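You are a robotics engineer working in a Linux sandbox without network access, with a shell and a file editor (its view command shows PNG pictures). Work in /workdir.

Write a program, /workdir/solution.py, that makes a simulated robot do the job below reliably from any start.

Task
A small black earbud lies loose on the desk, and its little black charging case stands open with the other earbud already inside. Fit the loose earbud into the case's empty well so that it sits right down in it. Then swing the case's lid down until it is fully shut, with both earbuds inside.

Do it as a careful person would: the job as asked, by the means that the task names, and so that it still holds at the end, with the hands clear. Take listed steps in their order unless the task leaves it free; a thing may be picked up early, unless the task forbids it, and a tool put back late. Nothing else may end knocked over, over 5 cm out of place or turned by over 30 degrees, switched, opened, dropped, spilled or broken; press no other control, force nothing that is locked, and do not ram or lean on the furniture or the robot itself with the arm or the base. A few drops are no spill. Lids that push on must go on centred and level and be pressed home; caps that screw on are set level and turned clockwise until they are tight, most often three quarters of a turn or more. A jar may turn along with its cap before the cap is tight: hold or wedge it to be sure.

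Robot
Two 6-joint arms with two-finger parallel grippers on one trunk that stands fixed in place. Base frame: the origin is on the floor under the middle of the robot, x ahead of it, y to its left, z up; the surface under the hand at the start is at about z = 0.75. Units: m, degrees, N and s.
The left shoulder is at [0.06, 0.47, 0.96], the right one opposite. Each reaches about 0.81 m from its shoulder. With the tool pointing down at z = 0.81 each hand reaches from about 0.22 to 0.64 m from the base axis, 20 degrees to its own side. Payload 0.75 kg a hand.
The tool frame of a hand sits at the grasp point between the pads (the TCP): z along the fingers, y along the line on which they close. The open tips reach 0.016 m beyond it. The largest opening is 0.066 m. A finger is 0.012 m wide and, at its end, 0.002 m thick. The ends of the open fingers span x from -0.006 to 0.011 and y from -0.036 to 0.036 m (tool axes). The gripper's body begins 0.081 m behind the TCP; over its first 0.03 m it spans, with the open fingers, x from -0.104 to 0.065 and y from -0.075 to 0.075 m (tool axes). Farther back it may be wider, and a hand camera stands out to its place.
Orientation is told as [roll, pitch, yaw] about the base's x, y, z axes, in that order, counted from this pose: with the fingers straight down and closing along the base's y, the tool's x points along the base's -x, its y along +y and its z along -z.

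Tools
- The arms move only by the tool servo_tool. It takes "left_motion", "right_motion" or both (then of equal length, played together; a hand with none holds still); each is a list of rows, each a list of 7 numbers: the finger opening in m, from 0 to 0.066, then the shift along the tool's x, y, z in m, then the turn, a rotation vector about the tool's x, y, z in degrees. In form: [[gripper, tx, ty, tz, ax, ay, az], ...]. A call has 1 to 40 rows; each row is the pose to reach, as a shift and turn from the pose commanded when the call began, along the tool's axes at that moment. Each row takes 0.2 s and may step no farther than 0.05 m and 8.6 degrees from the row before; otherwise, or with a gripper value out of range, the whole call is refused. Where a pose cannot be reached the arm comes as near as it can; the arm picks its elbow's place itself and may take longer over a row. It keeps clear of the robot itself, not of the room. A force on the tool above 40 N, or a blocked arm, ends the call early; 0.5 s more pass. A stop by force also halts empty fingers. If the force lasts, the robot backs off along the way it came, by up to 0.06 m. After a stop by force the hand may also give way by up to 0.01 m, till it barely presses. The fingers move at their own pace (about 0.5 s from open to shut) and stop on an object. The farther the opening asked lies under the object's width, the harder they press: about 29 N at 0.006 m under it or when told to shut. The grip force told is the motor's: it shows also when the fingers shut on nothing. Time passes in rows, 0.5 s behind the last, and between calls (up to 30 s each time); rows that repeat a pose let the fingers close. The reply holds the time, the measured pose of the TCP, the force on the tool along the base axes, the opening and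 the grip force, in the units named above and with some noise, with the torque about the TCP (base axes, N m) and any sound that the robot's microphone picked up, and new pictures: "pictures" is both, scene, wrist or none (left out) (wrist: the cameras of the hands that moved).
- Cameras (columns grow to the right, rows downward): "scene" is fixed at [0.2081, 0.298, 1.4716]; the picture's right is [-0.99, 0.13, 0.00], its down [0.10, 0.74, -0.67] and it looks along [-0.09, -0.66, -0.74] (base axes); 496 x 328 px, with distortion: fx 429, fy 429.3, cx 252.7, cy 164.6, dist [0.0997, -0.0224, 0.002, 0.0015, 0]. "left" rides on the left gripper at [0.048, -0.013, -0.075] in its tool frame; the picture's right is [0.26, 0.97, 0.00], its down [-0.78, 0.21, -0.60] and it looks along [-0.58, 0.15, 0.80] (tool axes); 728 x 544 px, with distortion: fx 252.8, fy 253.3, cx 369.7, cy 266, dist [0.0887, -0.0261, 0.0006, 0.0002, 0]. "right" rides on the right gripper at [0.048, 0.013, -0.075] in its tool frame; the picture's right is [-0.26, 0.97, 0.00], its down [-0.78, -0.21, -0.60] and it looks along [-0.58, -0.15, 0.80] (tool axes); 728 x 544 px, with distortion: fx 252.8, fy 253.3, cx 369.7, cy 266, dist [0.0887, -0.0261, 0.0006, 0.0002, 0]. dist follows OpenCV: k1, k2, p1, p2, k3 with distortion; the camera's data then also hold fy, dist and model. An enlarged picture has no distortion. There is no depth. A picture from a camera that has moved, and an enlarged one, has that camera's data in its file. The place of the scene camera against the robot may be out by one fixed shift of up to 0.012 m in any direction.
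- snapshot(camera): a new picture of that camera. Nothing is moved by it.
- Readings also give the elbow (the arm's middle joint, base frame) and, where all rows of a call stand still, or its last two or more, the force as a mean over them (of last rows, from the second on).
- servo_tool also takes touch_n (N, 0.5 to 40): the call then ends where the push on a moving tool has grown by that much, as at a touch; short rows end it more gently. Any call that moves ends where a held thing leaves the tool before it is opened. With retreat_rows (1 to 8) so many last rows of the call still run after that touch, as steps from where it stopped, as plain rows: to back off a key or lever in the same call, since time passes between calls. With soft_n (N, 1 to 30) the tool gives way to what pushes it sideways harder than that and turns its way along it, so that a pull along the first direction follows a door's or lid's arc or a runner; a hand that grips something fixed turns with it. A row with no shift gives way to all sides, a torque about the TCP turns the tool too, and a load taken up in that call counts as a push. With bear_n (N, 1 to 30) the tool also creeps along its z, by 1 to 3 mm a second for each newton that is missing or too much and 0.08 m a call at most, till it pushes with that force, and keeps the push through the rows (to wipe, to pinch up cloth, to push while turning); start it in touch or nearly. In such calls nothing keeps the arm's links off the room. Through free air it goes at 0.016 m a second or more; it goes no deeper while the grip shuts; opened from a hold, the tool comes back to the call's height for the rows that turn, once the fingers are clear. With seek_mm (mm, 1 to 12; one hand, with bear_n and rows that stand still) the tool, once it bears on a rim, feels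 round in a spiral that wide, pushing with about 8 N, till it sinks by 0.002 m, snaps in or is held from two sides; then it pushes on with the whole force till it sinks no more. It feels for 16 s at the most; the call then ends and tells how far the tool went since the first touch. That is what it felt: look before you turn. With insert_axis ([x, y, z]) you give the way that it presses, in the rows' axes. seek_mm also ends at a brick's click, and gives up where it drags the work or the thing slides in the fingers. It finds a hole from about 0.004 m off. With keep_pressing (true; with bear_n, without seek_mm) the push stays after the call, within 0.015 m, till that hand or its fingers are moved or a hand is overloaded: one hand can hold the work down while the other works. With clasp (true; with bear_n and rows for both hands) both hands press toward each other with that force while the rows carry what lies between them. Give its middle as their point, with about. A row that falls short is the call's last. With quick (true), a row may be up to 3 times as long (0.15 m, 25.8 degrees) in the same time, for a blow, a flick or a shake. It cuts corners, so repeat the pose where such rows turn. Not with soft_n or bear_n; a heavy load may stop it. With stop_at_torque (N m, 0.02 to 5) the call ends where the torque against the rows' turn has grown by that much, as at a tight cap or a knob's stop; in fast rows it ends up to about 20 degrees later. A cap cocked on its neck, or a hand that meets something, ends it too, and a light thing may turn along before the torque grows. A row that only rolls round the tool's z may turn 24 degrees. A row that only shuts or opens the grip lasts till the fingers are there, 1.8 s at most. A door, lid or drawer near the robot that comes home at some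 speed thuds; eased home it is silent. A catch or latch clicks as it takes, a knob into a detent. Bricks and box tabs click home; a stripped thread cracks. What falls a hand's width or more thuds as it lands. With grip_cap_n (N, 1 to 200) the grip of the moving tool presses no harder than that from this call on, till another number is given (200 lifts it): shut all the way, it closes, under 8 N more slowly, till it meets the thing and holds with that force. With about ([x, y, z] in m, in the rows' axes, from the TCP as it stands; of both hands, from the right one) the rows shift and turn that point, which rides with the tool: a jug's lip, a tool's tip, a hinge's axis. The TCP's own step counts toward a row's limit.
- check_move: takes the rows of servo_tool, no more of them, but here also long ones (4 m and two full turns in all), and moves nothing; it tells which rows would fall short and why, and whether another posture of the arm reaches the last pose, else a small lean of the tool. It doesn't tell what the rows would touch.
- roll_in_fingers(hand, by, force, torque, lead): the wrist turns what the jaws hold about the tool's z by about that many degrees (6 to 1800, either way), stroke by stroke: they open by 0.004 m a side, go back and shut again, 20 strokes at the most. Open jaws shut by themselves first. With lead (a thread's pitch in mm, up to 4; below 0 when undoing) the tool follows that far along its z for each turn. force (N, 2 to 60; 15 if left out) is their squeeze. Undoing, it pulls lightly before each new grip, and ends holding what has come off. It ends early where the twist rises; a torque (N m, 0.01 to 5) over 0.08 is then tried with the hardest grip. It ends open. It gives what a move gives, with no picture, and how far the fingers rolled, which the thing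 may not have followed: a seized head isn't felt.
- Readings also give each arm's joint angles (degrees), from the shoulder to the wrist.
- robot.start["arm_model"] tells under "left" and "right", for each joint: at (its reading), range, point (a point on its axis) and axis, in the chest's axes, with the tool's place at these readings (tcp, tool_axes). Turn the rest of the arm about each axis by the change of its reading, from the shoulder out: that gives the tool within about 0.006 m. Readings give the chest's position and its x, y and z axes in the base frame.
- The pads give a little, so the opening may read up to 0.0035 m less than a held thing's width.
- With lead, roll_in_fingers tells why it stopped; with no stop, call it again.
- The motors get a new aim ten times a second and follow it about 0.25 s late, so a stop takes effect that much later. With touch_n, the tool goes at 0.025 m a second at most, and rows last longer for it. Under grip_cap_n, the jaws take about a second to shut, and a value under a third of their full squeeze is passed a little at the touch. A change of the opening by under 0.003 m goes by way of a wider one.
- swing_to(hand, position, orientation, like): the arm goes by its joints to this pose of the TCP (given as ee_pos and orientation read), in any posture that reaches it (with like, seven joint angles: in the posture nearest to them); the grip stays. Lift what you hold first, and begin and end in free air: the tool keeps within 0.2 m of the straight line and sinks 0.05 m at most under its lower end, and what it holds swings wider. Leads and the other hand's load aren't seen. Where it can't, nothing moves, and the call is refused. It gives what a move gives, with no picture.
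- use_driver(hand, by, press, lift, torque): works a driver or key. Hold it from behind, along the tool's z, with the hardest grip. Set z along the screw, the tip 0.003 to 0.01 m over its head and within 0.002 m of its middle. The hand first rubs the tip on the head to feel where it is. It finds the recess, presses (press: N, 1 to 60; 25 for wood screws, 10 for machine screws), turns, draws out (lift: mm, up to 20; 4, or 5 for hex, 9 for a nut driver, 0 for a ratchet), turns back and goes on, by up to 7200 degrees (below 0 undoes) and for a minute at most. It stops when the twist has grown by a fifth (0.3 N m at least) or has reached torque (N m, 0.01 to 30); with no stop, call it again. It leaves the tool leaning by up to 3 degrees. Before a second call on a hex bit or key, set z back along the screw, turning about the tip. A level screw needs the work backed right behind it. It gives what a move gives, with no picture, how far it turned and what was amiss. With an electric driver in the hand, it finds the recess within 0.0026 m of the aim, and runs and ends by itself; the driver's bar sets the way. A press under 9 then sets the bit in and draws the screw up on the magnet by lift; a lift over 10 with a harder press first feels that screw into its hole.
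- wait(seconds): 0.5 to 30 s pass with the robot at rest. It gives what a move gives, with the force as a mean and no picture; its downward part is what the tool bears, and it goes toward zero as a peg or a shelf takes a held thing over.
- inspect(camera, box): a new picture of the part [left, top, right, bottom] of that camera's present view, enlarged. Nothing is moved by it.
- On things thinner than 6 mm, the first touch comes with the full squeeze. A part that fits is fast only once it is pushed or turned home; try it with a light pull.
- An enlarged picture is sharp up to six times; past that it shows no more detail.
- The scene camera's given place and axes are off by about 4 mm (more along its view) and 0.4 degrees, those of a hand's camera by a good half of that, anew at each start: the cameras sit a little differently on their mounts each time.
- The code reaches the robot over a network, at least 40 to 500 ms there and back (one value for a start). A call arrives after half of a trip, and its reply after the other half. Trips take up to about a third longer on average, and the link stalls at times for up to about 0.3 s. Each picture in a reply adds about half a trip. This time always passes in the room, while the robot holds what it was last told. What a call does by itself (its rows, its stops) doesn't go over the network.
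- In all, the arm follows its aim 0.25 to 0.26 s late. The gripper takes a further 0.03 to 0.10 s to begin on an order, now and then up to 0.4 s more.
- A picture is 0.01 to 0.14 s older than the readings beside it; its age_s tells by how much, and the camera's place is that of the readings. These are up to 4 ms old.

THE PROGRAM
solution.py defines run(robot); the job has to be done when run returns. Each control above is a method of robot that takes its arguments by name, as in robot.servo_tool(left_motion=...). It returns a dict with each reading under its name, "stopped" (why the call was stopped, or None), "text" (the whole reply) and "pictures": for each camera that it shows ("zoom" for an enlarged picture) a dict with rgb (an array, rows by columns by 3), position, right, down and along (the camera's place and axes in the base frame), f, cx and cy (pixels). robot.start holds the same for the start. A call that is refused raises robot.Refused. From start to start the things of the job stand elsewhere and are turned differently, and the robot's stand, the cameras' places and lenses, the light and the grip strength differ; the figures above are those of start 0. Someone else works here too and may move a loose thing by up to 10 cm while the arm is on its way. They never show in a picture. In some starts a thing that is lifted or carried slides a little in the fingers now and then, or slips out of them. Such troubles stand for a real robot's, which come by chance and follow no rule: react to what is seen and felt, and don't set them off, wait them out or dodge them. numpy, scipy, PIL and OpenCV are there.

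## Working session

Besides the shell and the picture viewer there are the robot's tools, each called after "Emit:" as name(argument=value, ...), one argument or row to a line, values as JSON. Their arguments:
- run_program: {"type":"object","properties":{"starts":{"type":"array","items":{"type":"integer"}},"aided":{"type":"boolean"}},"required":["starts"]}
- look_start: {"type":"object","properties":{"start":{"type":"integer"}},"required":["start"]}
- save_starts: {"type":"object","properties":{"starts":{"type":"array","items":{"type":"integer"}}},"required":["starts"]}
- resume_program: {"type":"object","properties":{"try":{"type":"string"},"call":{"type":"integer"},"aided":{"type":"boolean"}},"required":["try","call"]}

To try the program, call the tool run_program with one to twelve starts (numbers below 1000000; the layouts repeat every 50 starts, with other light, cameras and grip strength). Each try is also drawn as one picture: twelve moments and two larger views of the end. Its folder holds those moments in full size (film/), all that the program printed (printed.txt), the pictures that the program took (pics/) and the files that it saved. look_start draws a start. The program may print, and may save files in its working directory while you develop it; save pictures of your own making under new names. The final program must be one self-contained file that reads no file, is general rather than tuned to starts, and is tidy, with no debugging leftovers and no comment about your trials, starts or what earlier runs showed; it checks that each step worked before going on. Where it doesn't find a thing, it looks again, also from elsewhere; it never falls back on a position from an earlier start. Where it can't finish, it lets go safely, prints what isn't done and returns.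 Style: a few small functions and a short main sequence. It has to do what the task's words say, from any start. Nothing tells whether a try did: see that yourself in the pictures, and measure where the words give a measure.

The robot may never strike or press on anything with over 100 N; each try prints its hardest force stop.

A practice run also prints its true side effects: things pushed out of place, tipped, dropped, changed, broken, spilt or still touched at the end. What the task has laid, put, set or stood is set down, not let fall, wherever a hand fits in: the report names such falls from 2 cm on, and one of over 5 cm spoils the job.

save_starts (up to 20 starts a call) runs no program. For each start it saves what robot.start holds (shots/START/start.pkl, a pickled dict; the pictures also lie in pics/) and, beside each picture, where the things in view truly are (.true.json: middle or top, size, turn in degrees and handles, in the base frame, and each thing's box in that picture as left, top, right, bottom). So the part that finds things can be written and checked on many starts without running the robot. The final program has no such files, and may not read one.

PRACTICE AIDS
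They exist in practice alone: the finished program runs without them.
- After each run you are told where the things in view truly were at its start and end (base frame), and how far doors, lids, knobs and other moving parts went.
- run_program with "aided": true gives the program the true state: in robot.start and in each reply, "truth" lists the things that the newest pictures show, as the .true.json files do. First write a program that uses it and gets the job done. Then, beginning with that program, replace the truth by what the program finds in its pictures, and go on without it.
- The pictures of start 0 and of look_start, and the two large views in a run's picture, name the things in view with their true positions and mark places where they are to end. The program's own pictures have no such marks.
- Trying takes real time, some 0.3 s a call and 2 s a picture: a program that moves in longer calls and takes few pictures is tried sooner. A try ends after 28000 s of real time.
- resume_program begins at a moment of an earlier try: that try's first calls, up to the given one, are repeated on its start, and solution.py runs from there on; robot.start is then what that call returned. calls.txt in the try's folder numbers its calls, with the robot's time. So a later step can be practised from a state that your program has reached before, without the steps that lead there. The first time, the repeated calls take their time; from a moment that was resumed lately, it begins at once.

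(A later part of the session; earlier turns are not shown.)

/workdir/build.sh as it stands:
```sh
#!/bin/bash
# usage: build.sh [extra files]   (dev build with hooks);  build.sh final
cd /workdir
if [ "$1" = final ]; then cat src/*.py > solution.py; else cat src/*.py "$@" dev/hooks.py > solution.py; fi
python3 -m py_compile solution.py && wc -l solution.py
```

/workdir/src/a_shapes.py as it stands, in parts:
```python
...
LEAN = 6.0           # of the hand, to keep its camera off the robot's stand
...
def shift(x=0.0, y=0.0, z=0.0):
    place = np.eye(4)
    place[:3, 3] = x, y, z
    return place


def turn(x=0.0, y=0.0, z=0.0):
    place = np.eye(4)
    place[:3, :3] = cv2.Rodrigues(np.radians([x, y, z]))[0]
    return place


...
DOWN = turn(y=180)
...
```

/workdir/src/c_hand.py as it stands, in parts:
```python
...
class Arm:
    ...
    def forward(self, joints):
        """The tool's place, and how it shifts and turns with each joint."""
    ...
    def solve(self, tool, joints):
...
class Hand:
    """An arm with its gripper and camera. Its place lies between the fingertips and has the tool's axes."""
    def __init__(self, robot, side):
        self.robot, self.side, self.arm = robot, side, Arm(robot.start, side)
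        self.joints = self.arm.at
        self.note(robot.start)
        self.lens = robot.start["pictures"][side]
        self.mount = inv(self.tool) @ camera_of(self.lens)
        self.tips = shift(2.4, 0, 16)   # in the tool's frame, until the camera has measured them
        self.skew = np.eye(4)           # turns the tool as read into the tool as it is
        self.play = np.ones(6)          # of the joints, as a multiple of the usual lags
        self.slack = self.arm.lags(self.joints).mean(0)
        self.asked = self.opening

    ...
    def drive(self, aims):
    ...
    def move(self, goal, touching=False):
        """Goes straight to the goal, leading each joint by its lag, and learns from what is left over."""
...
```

```bash
cd /workdir; grep -v truth runs/010_start0/log.txt | cut -c1-230 | head -75
```

```text
   3.5 #1 move l [300.0 250.0 985.0 | yaw 0.0 tilt 0.0] d 258.3 err [-2.07  0.47 -3.5 ] [-0.1 -0.1  0.1] play [1. 1. 1. 1. 1. 1.] F [10.9, -12.7, 4.0]
   8.2 #2 move r [280.0 0.0 905.0 | yaw 0.0 tilt 6.0] d 389.2 err [ 0.04 -1.42 -2.76] [-0.4  -0.    0.14] play [1. 1. 1. 1. 1. 1.] F [-10.0, -20.5, -4.0]
   8.2 #3 locate v0 4 share 0.30 [279.1 2.2 899.1 | 0.2 -174.0 0.6] vs guess [0.6 3.6 3.2 | 0.0 0.0 -0.0]
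   8.2 #3 tips 0.29529180489559465 [3.0 3.6 19.2 | 0.0 0.0 -0.0]
   8.2 #4 search v1 3 9.4s 0.77 [222.3 -64.3 750.0 | 0.0 0.0 0.0] 0.54 [368.5 -18.8 750.0 | 0.0 0.0 84.0] 0.54 [221.8 -64.9 750.0 | 0.0 0.0 36.0] 0.53 [222.3 -64.3 750.0 | -0.0 -0.0 -168.0]
   8.2 #5 locate v2 3 share 0.92 [222.5 -61.0 758.2 | 2.8 6.2 2.0] vs guess [0.2 3.3 8.2 | 2.8 6.2 2.0]
   8.2 #5 search v3 7 11.2s 0.61 [250.8 -144.3 750.0 | -0.0 -0.0 -96.0] 0.51 [250.8 -144.3 750.0 | 0.0 0.0 84.0] 0.39 [267.4 -129.4 750.0 | 0.0 0.0 0.0] 0.39 [266.9 -126.2 750.0 | 0.0 0.0 -36.0]
   8.2 #6 locate v4 8 share 0.79 [251.1 -142.8 751.8 | -2.4 6.7 -93.6] vs guess [-1.6 0.1 1.8 | -5.8 2.4 2.2]
  35.3 #7 move r [280.0 -170.0 905.0 | yaw 0.0 tilt 6.0] d 168.6 err [-0.74 -1.34 -2.44] [-0.1   0.3   0.11] play [1. 1. 1. 1. 1. 1.] F [8.5, 12.3, -0.6]
  35.3 #8 locate v5 4 share 0.26 [272.9 -173.5 901.1 | 12.3 -173.3 -0.5] vs guess [6.2 -2.2 2.2 | -0.0 -0.0 -8.0]
  35.3 #8 tips 0.26291496867552494 [8.6 -2.2 18.2 | -0.0 -0.0 -8.0]
  35.3 #9 search v6 3 10.3s 0.78 [237.5 -48.2 750.0 | 0.0 0.0 0.0] 0.55 [238.5 -49.8 750.0 | 0.0 0.0 72.0] 0.51 [237.9 -49.4 750.0 | 0.0 0.0 36.0] 0.51 [236.1 -49.5 750.0 | -0.0 -0.0 -96.0]
  35.3 #10 locate v7 3 share 0.91 [237.7 -54.7 765.6 | 4.0 4.9 0.6] vs guess [0.2 -6.5 15.6 | 4.0 4.9 0.6]
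  35.3 #10 search v8 7 10.4s 0.72 [265.7 -137.5 750.0 | -0.0 -0.0 -96.0] 0.66 [265.7 -137.5 750.0 | 0.0 0.0 84.0] 0.42 [273.9 -156.3 750.0 | 0.0 0.0 0.0] 0.41 [273.6 -157.5 750.0 | 0.0 0.0 180.0]
  35.3 #11 locate v9 8 share 0.82 [263.3 -137.6 758.9 | -0.7 6.6 -95.4] vs guess [0.4 -2.4 8.9 | -4.8 3.4 0.5]
  62.2 #12 move r [280.0 -100.0 830.0 | yaw 0.0 tilt 6.0] d 101.8 err [1.77 4.26 1.93] [ 0.1  -0.1  -0.41] play [1. 1. 1. 1. 1. 1.] F [-6.9, -11.9, 2.9]
  63.7 #13 move r [280.0 -100.0 830.0 | yaw 0.0 tilt 6.0] d 5.0 err [-0.19 -3.93 -1.75] [-0.1   0.1   0.01] play [0.69 0.94 0.67 1.   1.   0.71] F [9.3, 15.1, -3.9]
  65.2 #14 move r [280.0 -100.0 830.0 | yaw 0.0 tilt 6.0] d 4.3 err [0.54 1.44 2.34] [-0.2   0.    0.02] play [0.58 0.91 0.5  0.95 0.5  0.53] F [-7.9, -13.0, 0.5]
  66.7 #15 move r [280.0 -100.0 830.0 | yaw 0.0 tilt 6.0] d 2.8 err [ 0.14 -0.41 -0.66] [-0.   0.   0.1] play [0.53 0.92 0.5  0.95 0.5  0.5 ] F [9.5, 15.0, -3.5]
  68.2 #16 move r [280.4 -100.4 850.6 | yaw 0.0 tilt 6.0] d 21.3 err [ 0.29 -1.19 -0.41] [ 0.1  -0.1   0.19] play [0.53 0.92 0.64 0.92 0.73 0.75] F [-1.0, 0.3, -7.6]
  69.7 #17 move r [280.4 -100.4 850.6 | yaw 0.0 tilt 6.0] d 1.3 err [ 0.62 -0.22  1.68] [-0.1  -0.2  -0.19] play [0.52 0.95 0.64 1.   0.7  0.7 ] F [-7.7, -12.9, -0.8]
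  71.3 #18 move r [280.4 -100.4 850.6 | yaw 0.0 tilt 6.0] d 1.8 err [-1.54  0.4  -2.7 ] [0. 0. 0.] play [0.52 0.95 0.52 0.98 0.5  0.81] F [2.3, 3.1, 5.4]
  72.8 #19 move r [280.4 -100.4 850.6 | yaw 0.0 tilt 6.0] d 3.1 err [0.01 0.86 1.61] [-0.   0.2  0.5] play [0.51 0.97 0.5  1.02 0.5  0.78] F [-1.0, 1.4, -9.2]
  74.3 #20 move r [280.5 -100.8 840.9 | yaw 0.0 tilt 6.0] d 11.4 err [ 1.27 -0.99 -0.68] [-0.  -0.3 -0.5] play [0.51 0.99 0.5  0.94 0.5  0.5 ] F [0.2, 0.3, 5.6]
  75.8 #21 move r [280.5 -100.8 840.9 | yaw 0.0 tilt 6.0] d 1.8 err [-1.16  0.93 -0.84] [ 0.2   0.2  -0.12] play [0.5  0.99 0.53 0.69 0.65 0.5 ] F [-6.0, -10.6, -0.5]
  77.3 #22 move r [280.5 -100.8 840.9 | yaw 0.0 tilt 6.0] d 1.7 err [ 1.14 -0.76  2.93] [ 0.  -0.2  0.4] play [0.5  0.92 0.53 0.5  0.62 0.5 ] F [-0.1, -0.2, -8.8]
  78.8 #23 move r [280.5 -100.8 840.9 | yaw 0.0 tilt 6.0] d 3.2 err [-1.31  1.21 -1.85] [ 0.1  -0.   -0.11] play [0.5  0.88 0.5  0.5  0.5  0.5 ] F [1.9, 1.9, 5.5]
  80.4 #24 move r [281.4 -100.1 835.4 | yaw 0.0 tilt 6.0] d 4.3 err [ 0.95 -0.42  0.44] [-0.   0.1  0.4] play [0.5  0.88 0.5  0.54 0.5  0.5 ] F [-7.8, -11.4, 2.0]
  81.9 #25 move r [281.4 -100.1 835.4 | yaw 0.0 tilt 6.0] d 1.1 err [ 0.18 -0.61 -1.36] [-0.1   0.   -0.19] play [0.55 0.9  0.5  0.54 0.5  0.5 ] F [7.0, 10.6, -0.5]
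  83.4 #26 move r [281.4 -100.1 835.4 | yaw 0.0 tilt 6.0] d 1.5 err [-0.68 -0.75 -0.15] [-0.2   0.2   0.12] play [0.55 0.9  0.5  0.52 0.5  0.5 ] F [1.2, -0.8, -8.6]
  84.9 #27 move r [281.4 -100.1 835.4 | yaw 0.0 tilt 6.0] d 1.0 err [-0.02  0.83  1.14] [0.1  0.   0.09] play [0.55 0.9  0.5  0.53 0.6  0.55] F [0.7, -0.2, -5.6]
  86.4 #28 move r [280.5 -100.5 830.4 | yaw 0.0 tilt 6.0] d 6.3 err [1.97 1.29 1.78] [ 0.2  -0.4   0.08] play [0.55 0.92 0.59 0.53 0.6  0.55] F [1.4, 2.2, 5.8]
  87.9 #29 move r [280.5 -100.5 830.4 | yaw 0.0 tilt 6.0] d 3.0 err [-0.18 -0.29 -1.01] [-0.1  -0.2   0.11] play [0.55 0.92 0.58 0.53 0.6  0.6 ] F [1.8, 2.5, 4.6]
  89.4 #30 move r [280.5 -100.5 830.4 | yaw 0.0 tilt 6.0] d 1.1 err [-0.46  1.15  0.52] [ 0.   0.1 -0.1] play [0.59 0.92 0.5  0.53 0.53 0.63] F [-6.2, -8.7, 0.1]
  91.0 #31 move r [280.5 -100.5 830.4 | yaw 0.0 tilt 6.0] d 1.3 err [ 0.82 -0.26 -0.81] [ 0.  -0.2  0.1] play [0.59 0.93 0.5  0.5  0.5  0.63] F [9.6, 13.7, -2.8]
  94.8 #32 creep [-0.1  -0.39  0.3 ]
  96.3 #33 move r [273.0 -100.7 848.8 | yaw 0.0 tilt 6.0] d 20.5 err [-0.56  0.96 -2.12] [ 0.  -0.1  0. ] play [0.5  0.93 0.52 0.55 0.76 0.5 ] F [0.1, -0.4, -9.3]
  97.9 #34 move r [273.0 -100.7 848.8 | yaw 0.0 tilt 6.0] d 2.4 err [-0.72  0.58  0.92] [0.1  0.5  0.09] play [0.5  0.93 0.52 0.53 0.71 0.5 ] F [-0.6, 1.9, -8.1]
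  99.4 #35 move r [273.0 -100.7 848.8 | yaw 0.0 tilt 6.0] d 1.3 err [ 0.85 -0.64  0.65] [-0.1  -0.5  -0.39] play [0.5  0.93 0.5  0.5  0.56 0.5 ] F [10.1, 14.2, -2.5]
 101.0 #36 move r [273.0 -100.7 848.8 | yaw 0.0 tilt 6.0] d 1.3 err [-1.14  0.86  0.8 ] [0.4  0.2  0.06] play [0.5  0.97 0.56 0.5  0.68 0.5 ] F [-7.4, -8.3, 0.2]
 102.5 #37 move r [272.5 -101.0 838.5 | yaw 0.0 tilt 6.0] d 11.1 err [ 0.8  -0.38 -0.09] [-0.4   0.1   0.14] play [0.51 0.97 0.71 0.5  1.04 0.54] F [1.6, 2.7, 5.6]
 104.0 #38 move r [272.5 -101.0 838.5 | yaw 0.0 tilt 6.0] d 0.9 err [ 0.13 -0.34 -0.69] [ 0.   0.  -0.3] play [0.53 0.97 0.71 0.5  1.02 0.53] F [10.3, 14.1, -4.0]
 105.5 #39 move r [272.5 -101.0 838.5 | yaw 0.0 tilt 6.0] d 0.8 err [-0.1  -0.03  0.61] [ 0.1   0.1  -0.11] play [0.54 0.97 0.72 0.52 0.99 0.52] F [-0.4, -0.9, -9.0]
 107.0 #40 move r [272.5 -101.0 838.5 | yaw 0.0 tilt 6.0] d 0.6 err [-0.37  0.44  0.71] [0.1  0.   0.39] play [0.54 0.99 0.72 0.53 1.01 0.58] F [-2.4, -5.0, 1.8]
 108.5 #41 move r [272.8 -100.3 833.4 | yaw 0.0 tilt 6.0] d 5.8 err [ 0.22 -0.61 -1.03] [-0.1  -0.3  -0.09] play [0.58 0.99 0.63 0.53 0.88 0.56] F [1.4, 2.1, 6.1]
 110.1 #42 move r [272.8 -100.3 833.4 | yaw 0.0 tilt 6.0] d 1.2 err [0.79 0.25 0.41] [-0.1   0.2   0.41] play [0.53 0.99 0.5  0.53 0.54 0.5 ] F [-6.8, -9.2, 1.1]
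 111.6 #43 move r [272.8 -100.3 833.4 | yaw 0.0 tilt 6.0] d 0.9 err [ 0.02 -0.56 -0.73] [ 0.1  -0.3  -0.11] play [0.5  0.95 0.5  0.5  0.5  0.5 ] F [7.9, 12.5, -4.2]
 113.1 #44 move r [272.8 -100.3 833.4 | yaw 0.0 tilt 6.0] d 0.9 err [-0.43 -0.01 -0.81] [-0.1  -0.1  -0.09] play [0.6  0.94 0.53 0.61 0.59 0.72] F [-9.1, -12.0, 0.7]
 114.7 #45 move r [273.8 -100.8 828.7 | yaw 0.0 tilt 6.0] d 4.2 err [-0.44 -0.01  0.06] [0.1  0.1  0.09] play [0.6  0.94 0.5  0.6  0.56 0.69] F [0.6, 2.5, 6.5]
 118.5 #46 creep [-0.13 -0.62 -0.89]
 120.1 #47 move r [282.7 -99.7 849.3 | yaw 0.0 tilt 6.0] d 23.5 err [ 0.5  -0.61 -0.61] [-0.   0.1  0.4] play [0.6  0.96 0.5  0.65 0.55 0.7 ] F [-2.4, 0.0, -9.6]
 121.6 #48 move r [282.7 -99.7 849.3 | yaw 0.0 tilt 6.0] d 1.0 err [0.26 0.83 0.77] [-0.  -0.1 -0.1] play [0.52 0.96 0.5  0.65 0.55 0.52] F [0.2, -0.2, -7.7]
 123.1 #49 move r [282.7 -99.7 849.3 | yaw 0.0 tilt 6.0] d 1.2 err [0.16 1.45 1.27] [ 0.1  -0.1  -0.11] play [0.63 0.96 0.58 0.67 0.61 0.71] F [9.1, 12.1, -3.3]
 124.6 #50 move r [282.7 -99.7 849.3 | yaw 0.0 tilt 6.0] d 1.9 err [0.56 0.38 0.68] [ 0.2  -0.1  -0.12] play [0.63 0.96 0.58 0.67 0.61 0.72] F [9.6, 14.7, -3.3]
 126.1 #51 move r [282.1 -100.0 839.4 | yaw 0.0 tilt 6.0] d 10.6 err [-1.11 -0.63  0.65] [-0.2   0.3   0.22] play [0.61 0.96 0.58 0.66 0.61 0.72] F [2.4, 2.2, 7.2]
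 127.6 #52 move r [282.1 -100.0 839.4 | yaw 0.0 tilt 6.0] d 1.4 err [-0.52 -0.37 -0.17] [-0.1   0.   -0.29] play [0.61 0.96 0.58 0.64 0.61 0.5 ] F [0.5, 0.5, 5.8]
 129.1 #53 move r [282.1 -100.0 839.4 | yaw 0.0 tilt 6.0] d 0.7 err [ 0.68  0.65 -0.07] [0.1  0.   0.29] play [0.58 0.96 0.5  0.62 0.61 0.5 ] F [-8.1, -11.4, 1.8]
 130.6 #54 move r [282.1 -100.0 839.4 | yaw 0.0 tilt 6.0] d 0.9 err [1.08 1.   0.13] [ 0.2  -0.   -0.12] play [0.63 0.99 0.59 0.64 0.61 0.54] F [7.6, 10.5, -5.3]
 132.1 #55 move r [281.4 -100.2 834.3 | yaw 0.0 tilt 6.0] d 5.7 err [-0.96 -0.54  0.43] [-0.1  -0.2  -0.09] play [0.6  1.04 0.58 0.63 0.6  0.54] F [2.3, 1.4, 6.3]
 133.7 #56 move r [281.4 -100.2 834.3 | yaw 0.0 tilt 6.0] d 1.2 err [-0.3  -0.51 -0.74] [-0.1   0.3  -0.49] play [0.5  1.04 0.58 0.5  0.52 0.54] F [-6.0, -7.7, 1.1]
 135.2 #57 move r [281.4 -100.2 834.3 | yaw 0.0 tilt 6.0] d 0.9 err [0.84 0.3  2.03] [ 0.1  -0.2   0.19] play [0.51 1.   0.58 0.5  0.62 0.54] F [0.9, 1.4, -6.7]
 136.7 #58 move r [281.4 -100.2 834.3 | yaw 0.0 tilt 6.0] d 2.2 err [ 0.01  0.13 -1.17] [ 0.1  -0.1  -0.21] play [0.51 0.99 0.52 0.5  0.6  0.5 ] F [-0.1, 0.7, 4.4]
 138.3 #59 move r [281.7 -100.0 829.5 | yaw 0.0 tilt 6.0] d 3.6 err [-1.43 -0.77 -1.27] [-0.3   0.5   0.33] play [0.5  0.99 0.51 0.5  0.59 0.5 ] F [-7.5, -10.2, 2.1]
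 139.8 #60 move r [281.7 -100.0 829.5 | yaw 0.0 tilt 6.0] d 2.1 err [2.27 1.84 2.05] [ 0.7  -0.6  -0.17] play [0.5  0.91 0.5  0.5  0.6  0.5 ] F [10.2, 15.6, -3.3]
 141.3 #61 move r [281.7 -100.0 829.5 | yaw 0.0 tilt 6.0] d 3.6 err [0.28 1.81 1.8 ] [ 0.2   0.1  -0.32] play [0.5  0.91 0.5  0.5  0.5  0.69] F [-4.1, -6.8, 1.8]
 142.8 #62 move r [281.7 -100.0 829.5 | yaw 0.0 tilt 6.0] d 2.6 err [-0.42 -1.99 -2.6 ] [-0.4   0.1   0.24] play [0.5  0.91 0.5  0.5  0.5  0.67] F [1.9, 2.6, 5.6]
 146.7 #63 creep [-0.63 -0.33 -0.89]
 148.2 #64 move r [278.0 -100.4 850.8 | yaw 0.0 tilt 6.0] d 24.9 err [-0.17 -0.45 -0.75] [-0.1  -0.1   0.21] play [0.5  0.91 0.55 0.5  0.58 0.74] F [-0.5, -1.0, -9.2]
 149.8 #65 move r [278.0 -100.4 850.8 | yaw 0.0 tilt 6.0] d 0.9 err [-0.1   0.4   1.15] [ 0.   0.  -0.2] play [0.54 0.91 0.54 0.5  0.57 0.73] F [-2.4, -0.8, -8.1]
 151.3 #66 move r [278.0 -100.4 850.8 | yaw 0.0 tilt 6.0] d 1.2 err [-0.25 -0.27  0.47] [ 0.1   0.2  -0.21] play [0.54 0.93 0.52 0.5  0.6  0.72] F [0.9, 3.0, 5.3]
 152.8 #67 move r [278.0 -100.4 850.8 | yaw 0.0 tilt 6.0] d 0.6 err [ 1.26  0.6  -0.36] [ 0.1  -0.2   0.19] play [0.57 0.93 0.5  0.5  0.6  0.72] F [-3.4, -7.0, 3.1]
 154.3 #68 move r [279.1 -101.3 841.8 | yaw 0.0 tilt 6.0] d 8.7 err [-1.74 -0.84 -0.11] [-0.   0.   0.1] play [0.71 0.93 0.5  0.5  0.58 0.72] F [-2.4, -2.0, 3.6]
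 155.9 #69 move r [279.1 -101.3 841.8 | yaw 0.0 tilt 6.0] d 1.9 err [ 0.67  0.24 -0.38] [-0.1   0.3   0.11] play [0.7  0.93 0.5  0.5  0.5  0.72] F [-8.8, -13.6, -0.3]
 157.4 #70 move r [279.1 -101.3 841.8 | yaw 0.0 tilt 6.0] d 0.8 err [-0.14  0.92  0.49] [0.2  0.   0.08] play [0.66 0.93 0.52 0.54 0.5  0.75] F [10.5, 14.0, -3.4]
 158.9 #71 move r [279.1 -101.3 841.8 | yaw 0.0 tilt 6.0] d 1.1 err [-1.04 -1.29 -1.01] [-0.2   0.    0.02] play [0.68 0.93 0.52 0.54 0.58 0.75] F [5.6, 7.8, -4.0]
```

```bash
cd /workdir; sed -i 's/self.asked = self.opening$/self.asked = 66.0/' src/c_hand.py
cat > dev/e7.py <<'E'

def run(robot):
    right, left = Hand(robot, 'right'), Hand(robot, 'left')
    left.move(shift(300, 250, 985) @ DOWN)
    rng = np.random.default_rng(0); data = []
    for c in (shift(280, -135, 850), shift(280, 20, 830)):
        right.move(c @ turn(y=LEAN) @ DOWN)
        lags = right.arm.lags(right.joints); h = (lags[1] - lags[0]) / 2
        aim = right.joints + right.slack; mid = right.joints + lags.mean(0); seq = []
        def go(a, hold=1):
            global_aim = [aim.copy(), a] + [a] * hold
            t0 = _state['t']
            right.drive([right.arm.forward(j)[0] for j in global_aim]); aim[:] = a
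            r = _state['reply']
            seq.append(dict(t=r['t'], hold=hold, aim=a.copy(), q=right.joints.copy(), F=r['right_wrist_force'], T=r['right_wrist_torque'], J=right.arm.forward(right.joints)[1]))
        for a in (2, -2, 0, 0, 0, .5, .5, .5, -.5, -.5, -.5, 1, 1, 1, -1, -1, -1, 1.5, 1.5, 1.5, 1.6, 1.7, 1.8, 2.2, -1.5, -1.5, -1.5, -1.6, -1.7, -1.8, -2.2):
            go(mid + a * h)
        for k in range(40):
            go(mid + rng.choice([-1, 1], 6) * (h * 0.8 + rng.uniform(0, 0.4, 6)))
        data.append((seq, h, mid))
    _pk.dump(data, open('id.pkl', 'wb'))
E
./build.sh dev/e7.py
```

```text
559 solution.py
```

Emit:
run_program(
  starts=[0,4,9],
  aided=true,
)

```text
start 0: the program ran to its end; ended at 197 s after 145 calls; force stops 0; side effects: none; picture: runs/011_start0/film.png
truly, at the start (base frame, m): left earbud middle [0.246, -0.07, 0.759], turned 6.0 degrees; left earbud well top [0.28, -0.135, 0.754], turned -88.0 degrees; earbud case lid middle [0.309, -0.15, 0.784], turned to 105.0 degrees (shut 0.0, open 105.0); left monitor power button middle [0.493, -0.266, 1.101], slid to -0.0 (shut 0.0, open 0.002); keyboard right alt key middle [0.389, -0.01, 0.759], slid to -0.0 (shut 0.0, open 0.002); keyboard menu key middle [0.387, -0.038, 0.759], slid to -0.0 (shut 0.0, open 0.002); keyboard dot key middle [0.408, -0.002, 0.759], slid to -0.0 (shut 0.0, open 0.002); keyboard slash key middle [0.407, -0.021, 0.759], slid to -0.0 (shut 0.0, open 0.002); keyboard comma key middle [0.409, 0.016, 0.759], slid to -0.0 (shut 0.0, open 0.002); keyboard right control key middle [0.386, -0.066, 0.759], slid to -0.0 (shut 0.0, open 0.002); keyboard m key middle [0.41, 0.035, 0.759], slid to -0.0 (shut 0.0, open 0.002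); keyboard right shift key middle [0.405, -0.055, 0.759], slid to -0.0 (shut 0.0, open 0.002); keyboard semicolon key middle [0.426, -0.012, 0.759], slid to -0.0 (shut 0.0, open 0.002); keyboard l key middle [0.427, 0.006, 0.759], slid to -0.0 (shut 0.0, open 0.002); keyboard quote key middle [0.425, -0.031, 0.759], slid to -0.0 (shut 0.0, open 0.002); keyboard space key middle [0.393, 0.064, 0.759], slid to -0.0 (shut 0.0, open 0.002)
truly, at the end (base frame, m): left earbud middle [0.246, -0.07, 0.759], turned 6.0 degrees; left earbud well top [0.28, -0.135, 0.754], turned -88.0 degrees; earbud case lid middle [0.309, -0.15, 0.784], turned to 105.0 degrees (shut 0.0, open 105.0); keyboard right alt key middle [0.389, -0.01, 0.759], slid to -0.0 (shut 0.0, open 0.002); keyboard menu key middle [0.387, -0.038, 0.759], slid to -0.0 (shut 0.0, open 0.002); keyboard space key middle [0.393, 0.064, 0.759], slid to -0.0 (shut 0.0, open 0.002); keyboard comma key middle [0.409, 0.016, 0.759], slid to -0.0 (shut 0.0, open 0.002); keyboard dot key middle [0.408, -0.002, 0.759], slid to -0.0 (shut 0.0, open 0.002); keyboard m key middle [0.41, 0.035, 0.759], slid to -0.0 (shut 0.0, open 0.002); keyboard slash key middle [0.407, -0.021, 0.759], slid to -0.0 (shut 0.0, open 0.002); keyboard right control key middle [0.386, -0.066, 0.759], slid to -0.0 (shut 0.0, open 0.002); keyboard n key middle [0.411, 0.053, 0.759], slid to -0.0 (shut 0.0, open 0.002); keyboard right shift key middle [0.405, -0.055, 0.759], slid to -0.0 (shut 0.0, open 0.002); keyboard b key middle [0.412, 0.072, 0.759], slid to -0.0 (shut 0.0, open 0.002); keyboard l key middle [0.427, 0.006, 0.759], slid to -0.0 (shut 0.0, open 0.002); keyboard k key middle [0.428, 0.025, 0.759], slid to -0.0 (shut 0.0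, open 0.002)
truly, parts that move: earbud case lid turns from 0 (shut) to 105 (open) degrees: 105 at the start, 105 to 105 on the way, 105 at the end; left monitor power button slides from 0 (shut) to 2 (open) mm: -0 at the start, -0 to -0 on the way, -0 at the end; keyboard right alt key slides from 0 (shut) to 2 (open) mm: -0 at the start, -0 to -0 on the way, -0 at the end; keyboard menu key slides from 0 (shut) to 2 (open) mm: -0 at the start, -0 to -0 on the way, -0 at the end; keyboard dot key slides from 0 (shut) to 2 (open) mm: -0 at the start, -0 to -0 on the way, -0 at the end; keyboard slash key slides from 0 (shut) to 2 (open) mm: -0 at the start, -0 to -0 on the way, -0 at the end; keyboard comma key slides from 0 (shut) to 2 (open) mm: -0 at the start, -0 to -0 on the way, -0 at the end; keyboard right control key slides from 0 (shut) to 2 (open) mm: -0 at the start, -0 to -0 on the way, -0 at the end

start 4: the program ran to its end; ended at 164 s after 145 calls; force stops 0; side effects: none; picture: runs/011_start4/film.png
truly, at the start (base frame, m): left earbud middle [0.31, -0.016, 0.759], turned 103.0 degrees; left earbud well top [0.28, -0.135, 0.754], turned -88.0 degrees; earbud case lid middle [0.309, -0.15, 0.784], turned to 105.0 degrees (shut 0.0, open 105.0); keyboard right alt key middle [0.389, -0.01, 0.759], slid to -0.0 (shut 0.0, open 0.002); keyboard menu key middle [0.387, -0.038, 0.759], slid to -0.0 (shut 0.0, open 0.002); keyboard right control key middle [0.386, -0.066, 0.759], slid to -0.0 (shut 0.0, open 0.002); keyboard slash key middle [0.407, -0.021, 0.759], slid to -0.0 (shut 0.0, open 0.002); keyboard dot key middle [0.408, -0.002, 0.759], slid to -0.0 (shut 0.0, open 0.002); keyboard right shift key middle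 [0.405, -0.055, 0.759], slid to -0.0 (shut 0.0, open 0.002); keyboard left arrow key middle [0.384, -0.093, 0.759], slid to -0.0 (shut 0.0, open 0.002); keyboard comma key middle [0.409, 0.016, 0.759], slid to -0.0 (shut 0.0, open 0.002); keyboard space key middle [0.393, 0.064, 0.759], slid to -0.0 (shut 0.0, open 0.002); keyboard m key middle [0.41, 0.035, 0.759], slid to -0.0 (shut 0.0, open 0.002); keyboard down arrow key middle [0.383, -0.112, 0.759], slid to -0.0 (shut 0.0, open 0.002); keyboard quote key middle [0.425, -0.031, 0.759], slid to -0.0 (shut 0.0, open 0.002); keyboard semicolon key middle [0.426, -0.012, 0.759], slid to -0.0 (shut 0.0, open 0.002)
truly, at the end (base frame, m): left earbud middle [0.344, 0.062, 0.759], turned 103.0 degrees; left earbud well top [0.28, -0.135, 0.754], turned -88.0 degrees; earbud case lid middle [0.309, -0.15, 0.784], turned to 105.0 degrees (shut 0.0, open 105.0); keyboard right alt key middle [0.389, -0.01, 0.759], slid to -0.0 (shut 0.0, open 0.002); keyboard menu key middle [0.387, -0.038, 0.759], slid to -0.0 (shut 0.0, open 0.002); keyboard space key middle [0.393, 0.064, 0.759], slid to -0.0 (shut 0.0, open 0.002); keyboard comma key middle [0.409, 0.016, 0.759], slid to -0.0 (shut 0.0, open 0.002); keyboard dot key middle [0.408, -0.002, 0.759], slid to -0.0 (shut 0.0, open 0.002); keyboard m key middle [0.41, 0.035, 0.759], slid to -0.0 (shut 0.0, open 0.002); keyboard slash key middle [0.407, -0.021, 0.759], slid to -0.0 (shut 0.0, open 0.002); keyboard right control key middle [0.386, -0.066, 0.759], slid to -0.0 (shut 0.0, open 0.002); keyboard n key middle [0.411, 0.053, 0.759], slid to -0.0 (shut 0.0, open 0.002); keyboard b key middle [0.412, 0.072, 0.759], slid to -0.0 (shut 0.0, open 0.002); keyboard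 right shift key middle [0.405, -0.055, 0.759], slid to -0.0 (shut 0.0, open 0.002); keyboard l key middle [0.427, 0.006, 0.759], slid to -0.0 (shut 0.0, open 0.002); keyboard k key middle [0.428, 0.025, 0.759], slid to -0.0 (shut 0.0, open 0.002)
truly, parts that move: earbud case lid turns from 0 (shut) to 105 (open) degrees: 105 at the start, 105 to 105 on the way, 105 at the end; keyboard right alt key slides from 0 (shut) to 2 (open) mm: -0 at the start, -0 to -0 on the way, -0 at the end; keyboard menu key slides from 0 (shut) to 2 (open) mm: -0 at the start, -0 to -0 on the way, -0 at the end; keyboard right control key slides from 0 (shut) to 2 (open) mm: -0 at the start, -0 to -0 on the way, -0 at the end; keyboard slash key slides from 0 (shut) to 2 (open) mm: -0 at the start, -0 to -0 on the way, -0 at the end; keyboard dot key slides from 0 (shut) to 2 (open) mm: -0 at the start, -0 to -0 on the way, -0 at the end; keyboard right shift key slides from 0 (shut) to 2 (open) mm: -0 at the start, -0 to -0 on the way, -0 at the end; keyboard left arrow key slides from 0 (shut) to 2 (open) mm: -0 at the start, -0 to -0 on the way, -0 at the end

start 9: the program ran to its end; ended at 192 s after 145 calls; force stops 0; side effects: none; picture: runs/011_start9/film.png
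truly, at the start (base frame, m): left earbud middle [0.331, -0.069, 0.759], turned 114.0 degrees; left earbud well top [0.28, -0.135, 0.754], turned -88.0 degrees; earbud case lid middle [0.309, -0.15, 0.784], turned to 105.0 degrees (shut 0.0, open 105.0); left monitor power button middle [0.493, -0.266, 1.101], slid to -0.0 (shut 0.0, open 0.002); keyboard right alt key middle [0.389, -0.01, 0.759], slid to -0.0 (shut 0.0, open 0.002); keyboard menu key middle [0.387, -0.038, 0.759], slid to -0.0 (shut 0.0, open 0.002); keyboard right control key middle [0.386, -0.066, 0.759], slid to -0.0 (shut 0.0, open 0.002); keyboard slash key middle [0.407, -0.021, 0.759], slid to -0.0 (shut 0.0, open 0.002); keyboard dot key middle [0.408, -0.002, 0.759], slid to -0.0 (shut 0.0, open 0.002); keyboard comma key middle [0.409, 0.016, 0.759], slid to -0.0 (shut 0.0, open 0.002); keyboard right shift key middle [0.405, -0.055, 0.759], slid to -0.0 (shut 0.0, open 0.002); keyboard left arrow key middle [0.384, -0.093, 0.759], slid to -0.0 (shut 0.0, open 0.002); keyboard space key middle [0.393, 0.064, 0.759], slid to -0.0 (shut 0.0, open 0.002); keyboard m key middle [0.41, 0.035, 0.759], slid to -0.0 (shut 0.0, open 0.002); keyboard semicolon key middle [0.426, -0.012, 0.759], slid to -0.0 (shut 0.0, open 0.002); keyboard quote key middle [0.425, -0.031, 0.759], slid to -0.0 (shut 0.0, open 0.002)
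truly, at the end (base frame, m): left earbud middle [0.331, -0.069, 0.759], turned 114.0 degrees; left earbud well top [0.28, -0.135, 0.754], turned -88.0 degrees; earbud case lid middle [0.309, -0.15, 0.784], turned to 105.0 degrees (shut 0.0, open 105.0); keyboard right alt key middle [0.389, -0.01, 0.759], slid to -0.0 (shut 0.0, open 0.002); keyboard menu key middle [0.387, -0.038, 0.759], slid to -0.0 (shut 0.0, open 0.002); keyboard space key middle [0.393, 0.064, 0.759], slid to -0.0 (shut 0.0, open 0.002); keyboard dot key middle [0.408, -0.002, 0.759], slid to -0.0 (shut 0.0, open 0.002); keyboard comma key middle [0.409, 0.016, 0.759], slid to -0.0 (shut 0.0, open 0.002); keyboard slash key middle [0.407, -0.021, 0.759], slid to -0.0 (shut 0.0, open 0.002); keyboard right control key middle [0.386, -0.066, 0.759], slid to -0.0 (shut 0.0, open 0.002); keyboard m key middle [0.41, 0.035, 0.759], slid to -0.0 (shut 0.0, open 0.002); keyboard n key middle [0.411, 0.053, 0.759], slid to -0.0 (shut 0.0, open 0.002); keyboard right shift key middle [0.405, -0.055, 0.759], slid to -0.0 (shut 0.0, open 0.002); keyboard b key middle [0.412, 0.072, 0.759], slid to -0.0 (shut 0.0, open 0.002); keyboard l key middle [0.427, 0.006, 0.759], slid to -0.0 (shut 0.0, open 0.002); keyboard semicolon key middle [0.426, -0.012, 0.759], slid to -0.0 (shut 0.0, open 0.002)
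truly, parts that move: earbud case lid turns from 0 (shut) to 105 (open) degrees: 105 at the start, 105 to 105 on the way, 105 at the end; left monitor power button slides from 0 (shut) to 2 (open) mm: -0 at the start, -0 to -0 on the way, -0 at the end; keyboard right alt key slides from 0 (shut) to 2 (open) mm: -0 at the start, -0 to -0 on the way, -0 at the end; keyboard menu key slides from 0 (shut) to 2 (open) mm: -0 at the start, -0 to -0 on the way, -0 at the end; keyboard right control key slides from 0 (shut) to 2 (open) mm: -0 at the start, -0 to -0 on the way, -0 at the end; keyboard slash key slides from 0 (shut) to 2 (open) mm: -0 at the start, -0 to -0 on the way, -0 at the end; keyboard dot key slides from 0 (shut) to 2 (open) mm: -0 at the start, -0 to -0 on the way, -0 at the end; keyboard comma key slides from 0 (shut) to 2 (open) mm: -0 at the start, -0 to -0 on the way, -0 at the end
```

```bash
cd /workdir; python3 -c "import matplotlib; print(matplotlib.__version__)"; cat > dev/t_id.py <<'E'
import pickle, numpy as np, cv2
from scipy.optimize import least_squares
np.set_printoptions(precision=2,suppress=True,linewidth=200)
def sim(p,seq,j):
    off,h,T=p; q=seq[0]['q'][j]; out=[]
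    for a,b in zip(seq,seq[1:]):
        q=a['q'][j]; dt=b['t']-a['t']; t1=0.7
        q+= (a['aim'][j]-off-q)*(1-np.exp(-(dt-t1)/T))
        e=b['aim'][j]-off
        q=np.clip(q,e-h,e+h); q+=(e-q)*(1-np.exp(-t1/T)); out.append(q-b['q'][j])
    return np.array(out)
img=np.full((6*170,3*500,3),255,np.uint8)
for c,s in enumerate((0,4,9)):
    data=pickle.load(open(f'runs/011_start{s}/id.pkl','rb'))
    for seq,h,mid in data:
        R=[]
        for j in range(6):
            o=np.mean([x['aim'][j]-x['q'][j] for x in seq])
            r=least_squares(sim,[o,h[j],10],args=(seq,j),bounds=([-5,0,0.2],[5,3,200])); R.append([*r.x,np.std(r.fun)])
        R=np.array(R); print(s,'off',R[:,0],'h/h0',R[:,1]/h,'h',R[:,1],'T',R[:,2].round(0),'rms',R[:,3].round(3)*100)
    seq,h,mid=data[0]
    for j in range(6):
        o=np.mean([x['aim'][j]-x['q'][j] for x in seq])
        for key,col,d in (('aim',(200,150,150),0),('q',(0,0,255),o)):
            pts=np.array([[c*500+5+k*6.9,j*170+85-(x[key][j]+d-mid[j])/h[j]*33] for k,x in enumerate(seq)]).astype(np.int32)
            cv2.polylines(img,[pts],False,col,1,cv2.LINE_AA)
cv2.imwrite('/tmp/m.png',img)
E
python3 dev/t_id.py
```

```text
0 off [-0.02 -1.03  0.28 -0.03 -0.41  0.13] h/h0 [0.97 1.05 0.71 0.64 0.94 0.92] h [0.21 1.09 0.45 0.19 0.33 0.28] T [ 4. 27.  5.  2.  6.  2.] rms [ 9.3  7.8 15.7 10.4 14.7 18.2]
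0 off [ 0.21 -0.98  0.04 -0.38 -0.1   0.29] h/h0 [0.63 0.99 0.39 0.71 0.77 0.8 ] h [0.14 1.32 0.33 0.21 0.27 0.24] T [  7.  31. 200.   1. 200.   3.] rms [ 6.  11.9 26.3  9.9 19.7 11.1]
4 off [ 0.09 -0.79 -0.01  0.1  -0.1   0.32] h/h0 [0.67 0.99 0.75 0.53 0.74 0.55] h [0.15 1.02 0.48 0.16 0.26 0.17] T [23. 25.  5.  5.  3.  2.] rms [ 7.1  7.  11.8 10.8 13.3 13.5]
4 off [ 0.01 -1.08 -0.1  -0.01  0.14  0.03] h/h0 [0.66 0.9  0.77 0.58 0.64 0.66] h [0.15 1.21 0.65 0.17 0.22 0.2 ] T [ 5. 25.  2.  3.  4.  3.] rms [ 4.7 12.5 16.6 12.1 16.9 12.7]
9 off [-0.13 -0.58 -0.27  0.23 -0.01 -0.07] h/h0 [0.8  1.07 0.53 0.44 0.95 0.68] h [0.18 1.11 0.34 0.13 0.33 0.2 ] T [14. 26. 11.  5.  7.  4.] rms [ 5.6  9.7 14.   8.2 16.  12.3]
9 off [ 0.06 -1.08 -0.11 -0.17 -0.16  0.19] h/h0 [0.82 0.98 0.28 0.59 0.89 0.74] h [0.18 1.31 0.24 0.18 0.31 0.22] T [  8.  27. 200.   3.   7.   6.] rms [ 4.6 10.4 20.6  9.7 19.7 12.1]Traceback (most recent call last):
  File "<string>", line 1, in <module>
    import matplotlib; print(matplotlib.__version__)
    ^^^^^^^^^^^^^^^^^
ModuleNotFoundError: No module named 'matplotlib'
```

View /tmp/m.png

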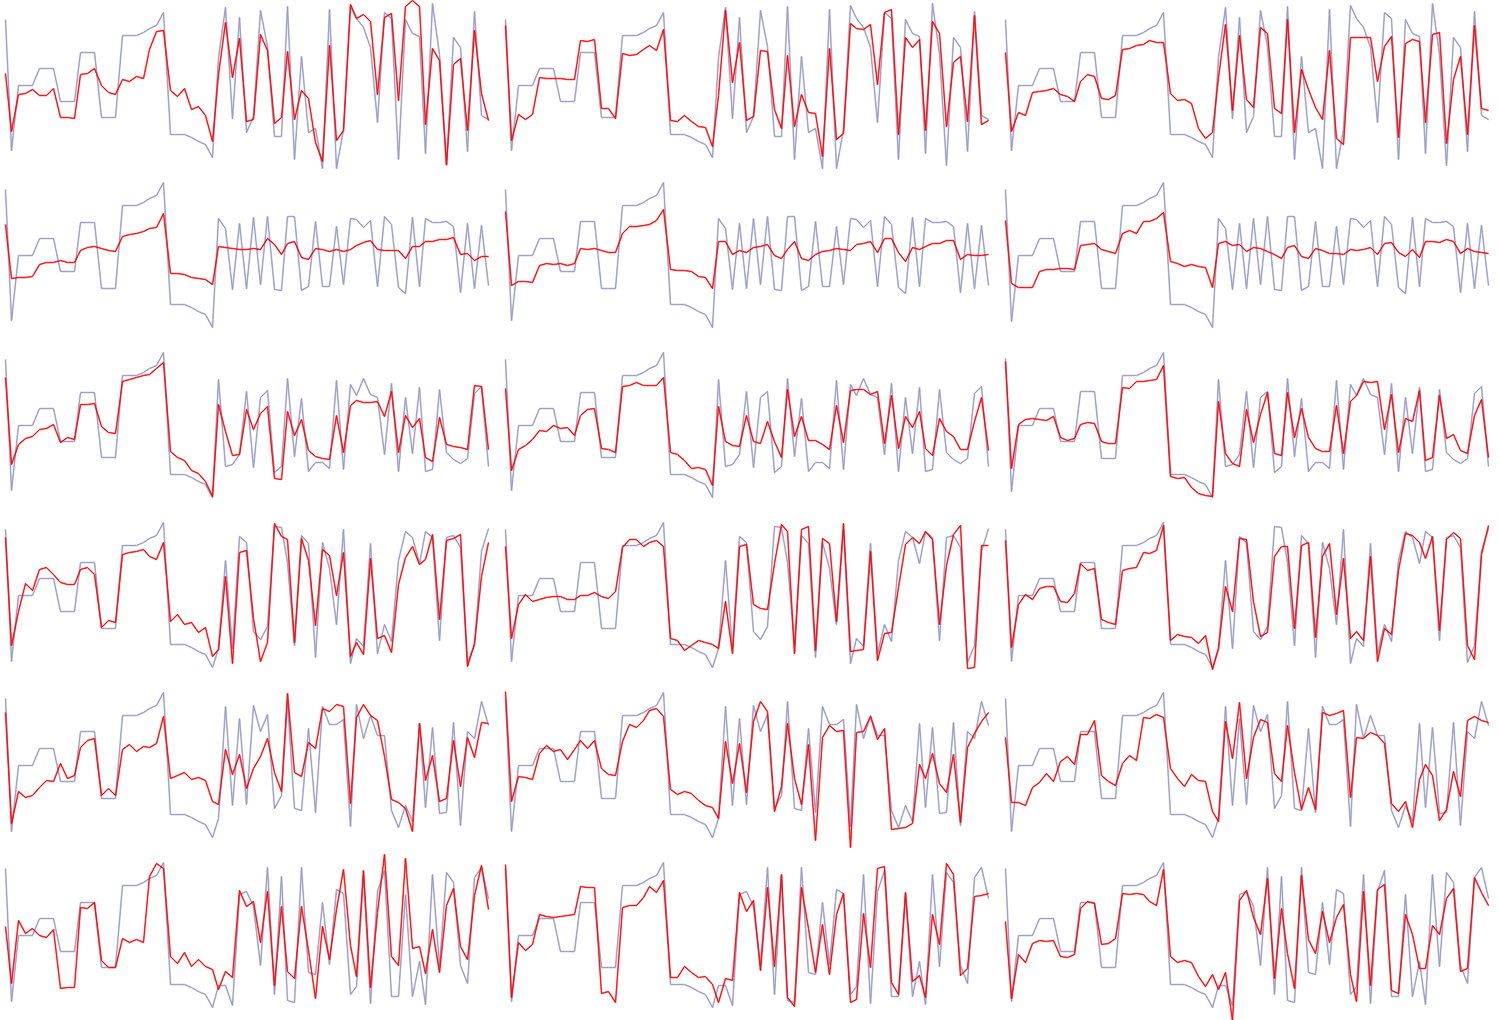

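```bash
cd /workdir; cat > dev/t_id2.py <<'E'
import pickle, numpy as np, cv2
np.set_printoptions(precision=2,suppress=True,linewidth=200)
for s in (0,4):
    data=pickle.load(open(f'runs/011_start{s}/id.pkl','rb'))
    seq,h,mid=data[0]
    tau=np.array([np.degrees(x['J'][:3].T)@np.array(x['F'])/1000+x['J'][3:].T@np.array(x['T']) for x in seq])
    sl=np.array([x['aim']-x['q'] for x in seq])
    k=[np.polyfit(sl[:,j],tau[:,j],1) for j in range(6)]
    res=np.array([(tau[:,j]-np.polyval(k[j],sl[:,j]))/k[j][0] for j in range(6)]).T
    print(s,'kp',np.array(k)[:,0],'res',res.std(0),'tau range',tau.min(0),tau.max(0))
    if s==0:
      for i,x in enumerate(seq[:31]): print(i,'aim',(x['J']@(x['aim']-mid))[:3],'q',x['q']-seq[0]['q'],'tau',tau[i],'res',res[i,:3])
E
python3 dev/t_id2.py
```

```text
0 kp [-0.65 -1.51 -5.29 -0.41  0.33 -0.11] res [0.47 0.75 0.29 0.32 4.15 0.47] tau range [-0.99 -2.25 -4.85 -0.47 -3.38 -0.11] [0.82 3.39 5.12 0.3  2.92 0.11]
0 aim [-12.47  -8.63 -18.81] q [0. 0. 0. 0. 0. 0.] tau [ 0.29 -2.25 -2.14  0.09 -0.75 -0.06] res [-0.79  0.61  0.09]
1 aim [12.05  7.73 20.2 ] q [-0.38 -1.68 -1.67 -0.98 -1.18 -0.52] tau [-0.12  3.19  2.01 -0.02  0.27  0.06] res [ 0.33 -0.54  0.16]
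2 aim [0. 0. 0.] q [-0.13 -1.64 -1.29 -0.67 -0.84  0.06] tau [ 0.25 -1.89 -1.56  0.05 -0.38 -0.05] res [-0.42  0.8  -0.04]
3 aim [0. 0. 0.] q [-0.13 -1.65 -1.17 -0.41 -0.9  -0.07] tau [ 0.2  -1.74 -1.42  0.09 -0.41  0.01] res [-0.34  0.69  0.04]
4 aim [0. 0. 0.] q [-0.11 -1.63 -1.13 -0.48 -0.88 -0.01] tau [-0.01 -1.42 -0.62  0.01 -0.08  0.02] res [-0.    0.5  -0.06]
5 aim [-3.05 -2.01 -4.93] q [-0.14 -1.22 -0.99 -0.29 -0.8  -0.08] tau [-0.05 -1.7  -1.57 -0.04 -0.63 -0.02] res [-0.08  0.57 -0.06]
6 aim [-3.05 -2.02 -4.92] q [-0.14 -1.17 -0.98 -0.27 -0.72 -0.1 ] tau [ 0.12 -1.56 -1.07  0.04 -0.24 -0.03] res [-0.35  0.53 -0.15]
7 aim [-3.05 -2.03 -4.91] q [-0.09 -1.16 -0.9  -0.33 -0.74 -0.02] tau [-0.07 -1.87 -1.21 -0.07 -0.17 -0.05] res [-0.    0.75 -0.04]
8 aim [3.05 2.   4.93] q [-0.29 -1.11 -1.25 -0.41 -0.54 -0.56] tau [0.05 1.13 1.2  0.1  0.31 0.11] res [-0.17 -0.15 -0.21]
9 aim [3.05 2.   4.94] q [-0.29 -1.19 -1.15 -0.42 -0.7  -0.55] tau [ 0.21  0.52 -0.05  0.21 -0.13  0.06] res [-0.42  0.17  0.13]
10 aim [3.05 2.   4.94] q [-0.29 -1.18 -1.19 -0.42 -0.67 -0.55] tau [-0.15  0.64 -0.01 -0.01 -0.15  0.01] res [0.14 0.1  0.08]
11 aim [-6.14 -4.15 -9.66] q [-0.01 -0.79 -0.52 -0.29 -0.37  0.17] tau [ 0.07 -0.78  0.4  -0.09  0.35 -0.02] res [-0.23 -0.13 -0.28]
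12 aim [-6.15 -4.17 -9.64] q [ 0.   -0.72 -0.52 -0.27 -0.3   0.16] tau [-0.06 -0.86  0.58 -0.22  0.5  -0.06] res [-0.03  0.01 -0.32]
13 aim [-6.15 -4.18 -9.63] q [ 0.03 -0.69 -0.51 -0.33 -0.28  0.22] tau [ 0.02 -0.69  0.61 -0.14  0.45 -0.07] res [-0.12 -0.08 -0.31]
14 aim [6.13 4.11 9.81] q [-0.08 -0.75 -0.95 -0.81 -0.89 -0.31] tau [0.04 2.84 1.63 0.01 0.18 0.01] res [ 0.17 -0.4   0.33]
15 aim [6.13 4.09 9.82] q [-0.12 -0.8  -1.05 -0.75 -0.81 -0.37] tau [0.7  2.97 1.67 0.3  0.11 0.01] res [-0.88 -0.54  0.22]
16 aim [6.12 4.08 9.84] q [-0.13 -0.84 -1.07 -0.77 -0.88 -0.37] tau [ 0.21  2.46  0.91  0.14 -0.19  0.03] res [-0.15 -0.25  0.34]
17 aim [ -9.31  -6.39 -14.27] q [-0.04 -0.36 -0.07 -0.15 -0.39 -0.11] tau [-0.11 -2.03 -1.73 -0.12 -0.33 -0.08] res [-0.11  0.62  0.25]
18 aim [ -9.32  -6.4  -14.24] q [-0.05 -0.31 -0.03 -0.13 -0.34 -0.14] tau [-0.28 -2.01 -1.43 -0.13 -0.1  -0.04] res [0.14 0.65 0.24]
19 aim [ -9.33  -6.42 -14.24] q [-0.02 -0.27 -0.   -0.13 -0.41 -0.12] tau [-0.25 -1.95 -1.28 -0.18 -0.04 -0.09] res [0.13 0.65 0.24]
20 aim [ -9.96  -6.86 -15.15] q [-0.03 -0.22  0.04 -0.11 -0.36 -0.15] tau [-0.48 -1.74 -1.11 -0.29  0.15 -0.08] res [0.45 0.46 0.18]
21 aim [-10.58  -7.36 -16.08] q [ 0.16 -0.12  0.05 -0.17 -0.37  0.46] tau [-0.32 -1.5  -1.2  -0.13 -0.33 -0.04] res [0.37 0.31 0.15]
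22 aim [-11.2   -7.85 -16.96] q [ 0.28 -0.07  0.17 -0.2  -0.33  0.57] tau [-0.25 -1.34 -0.6  -0.11  0.06 -0.03] res [0.36 0.14 0.09]
23 aim [-13.78  -9.74 -20.48] q [ 0.29  0.38  0.28 -0.04 -0.04  0.53] tau [-0.12 -1.18 -0.26 -0.15  0.13 -0.03] res [ 0.07  0.07 -0.12]
24 aim [ 9.05  5.91 14.96] q [-0.11 -1.53 -1.43 -0.76 -0.71 -0.27] tau [-0.03  3.14  2.07  0.01  0.24  0.06] res [ 0.36 -0.86  0.08]
25 aim [ 9.05  5.89 14.98] q [-0.15 -1.53 -1.53 -0.7  -0.67 -0.33] tau [ 0.2   2.75  1.34  0.13 -0.12  0.08] res [-0.04 -0.61  0.11]
26 aim [ 9.03  5.88 15.  ] q [-0.1  -1.56 -1.59 -0.79 -0.64 -0.23] tau [ 0.06  2.51  1.3   0.06 -0.04  0.08] res [ 0.23 -0.48  0.06]
27 aim [ 9.61  6.19 16.09] q [-0.24 -1.66 -1.78 -0.77 -0.71 -0.36] tau [-0.06  2.58  0.43  0.08 -0.65  0.06] res [ 0.29 -0.52  0.1 ]
28 aim [10.2   6.57 17.12] q [-0.22 -1.68 -1.85 -0.86 -0.69 -0.3 ] tau [-0.17  2.63  0.47  0.04 -0.57  0.06] res [ 0.51 -0.47  0.09]
29 aim [10.79  6.9  18.2 ] q [-0.28 -1.71 -2.   -0.81 -0.72 -0.36] tau [-0.19  2.06  0.03  0.01 -0.64  0.06] res [ 0.5  -0.03  0.08]
30 aim [13.14  8.27 22.48] q [-0.45 -1.88 -2.28 -1.08 -0.95 -0.39] tau [ 0.26  3.39  1.5   0.15 -0.41  0.05] res [-0.28 -0.66 -0.22]
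4 kp [-1.64 -1.83 -6.83 -0.45 -0.94 -0.08] res [0.15 0.75 0.21 0.34 1.59 0.71] tau range [-0.58 -2.62 -5.23 -0.29 -3.66 -0.13] [0.9  3.86 5.63 0.51 3.4  0.1 ]
```

```bash
cd /workdir; cat > dev/e8.py <<'E'

def run(robot):
    right, left = Hand(robot, 'right'), Hand(robot, 'left')
    left.move(shift(300, 250, 985) @ DOWN)
    data = []
    c = shift(280, -135, 860) @ turn(y=LEAN) @ DOWN
    for d in ([0, 0, -1], [1, 0, 0], [0, 1, 0], [0.57, 0.82, 0]):
        right.move(c); aim = right.arm.forward(right.joints + right.slack)[0]; seq = []
        for step in [25 if d[2] else 12] + [0.3] * 30:
            new = shift(*np.array(d) * step) @ aim
            right.drive([aim, new]); aim = new
            seq.append((aim.copy(), right.tool.copy(), right.joints.copy(), right.arm.solve(aim, right.joints)))
        data.append(seq)
    _pk.dump(data, open('id.pkl', 'wb'))
E
./build.sh dev/e8.py
```

```text
552 solution.py
```

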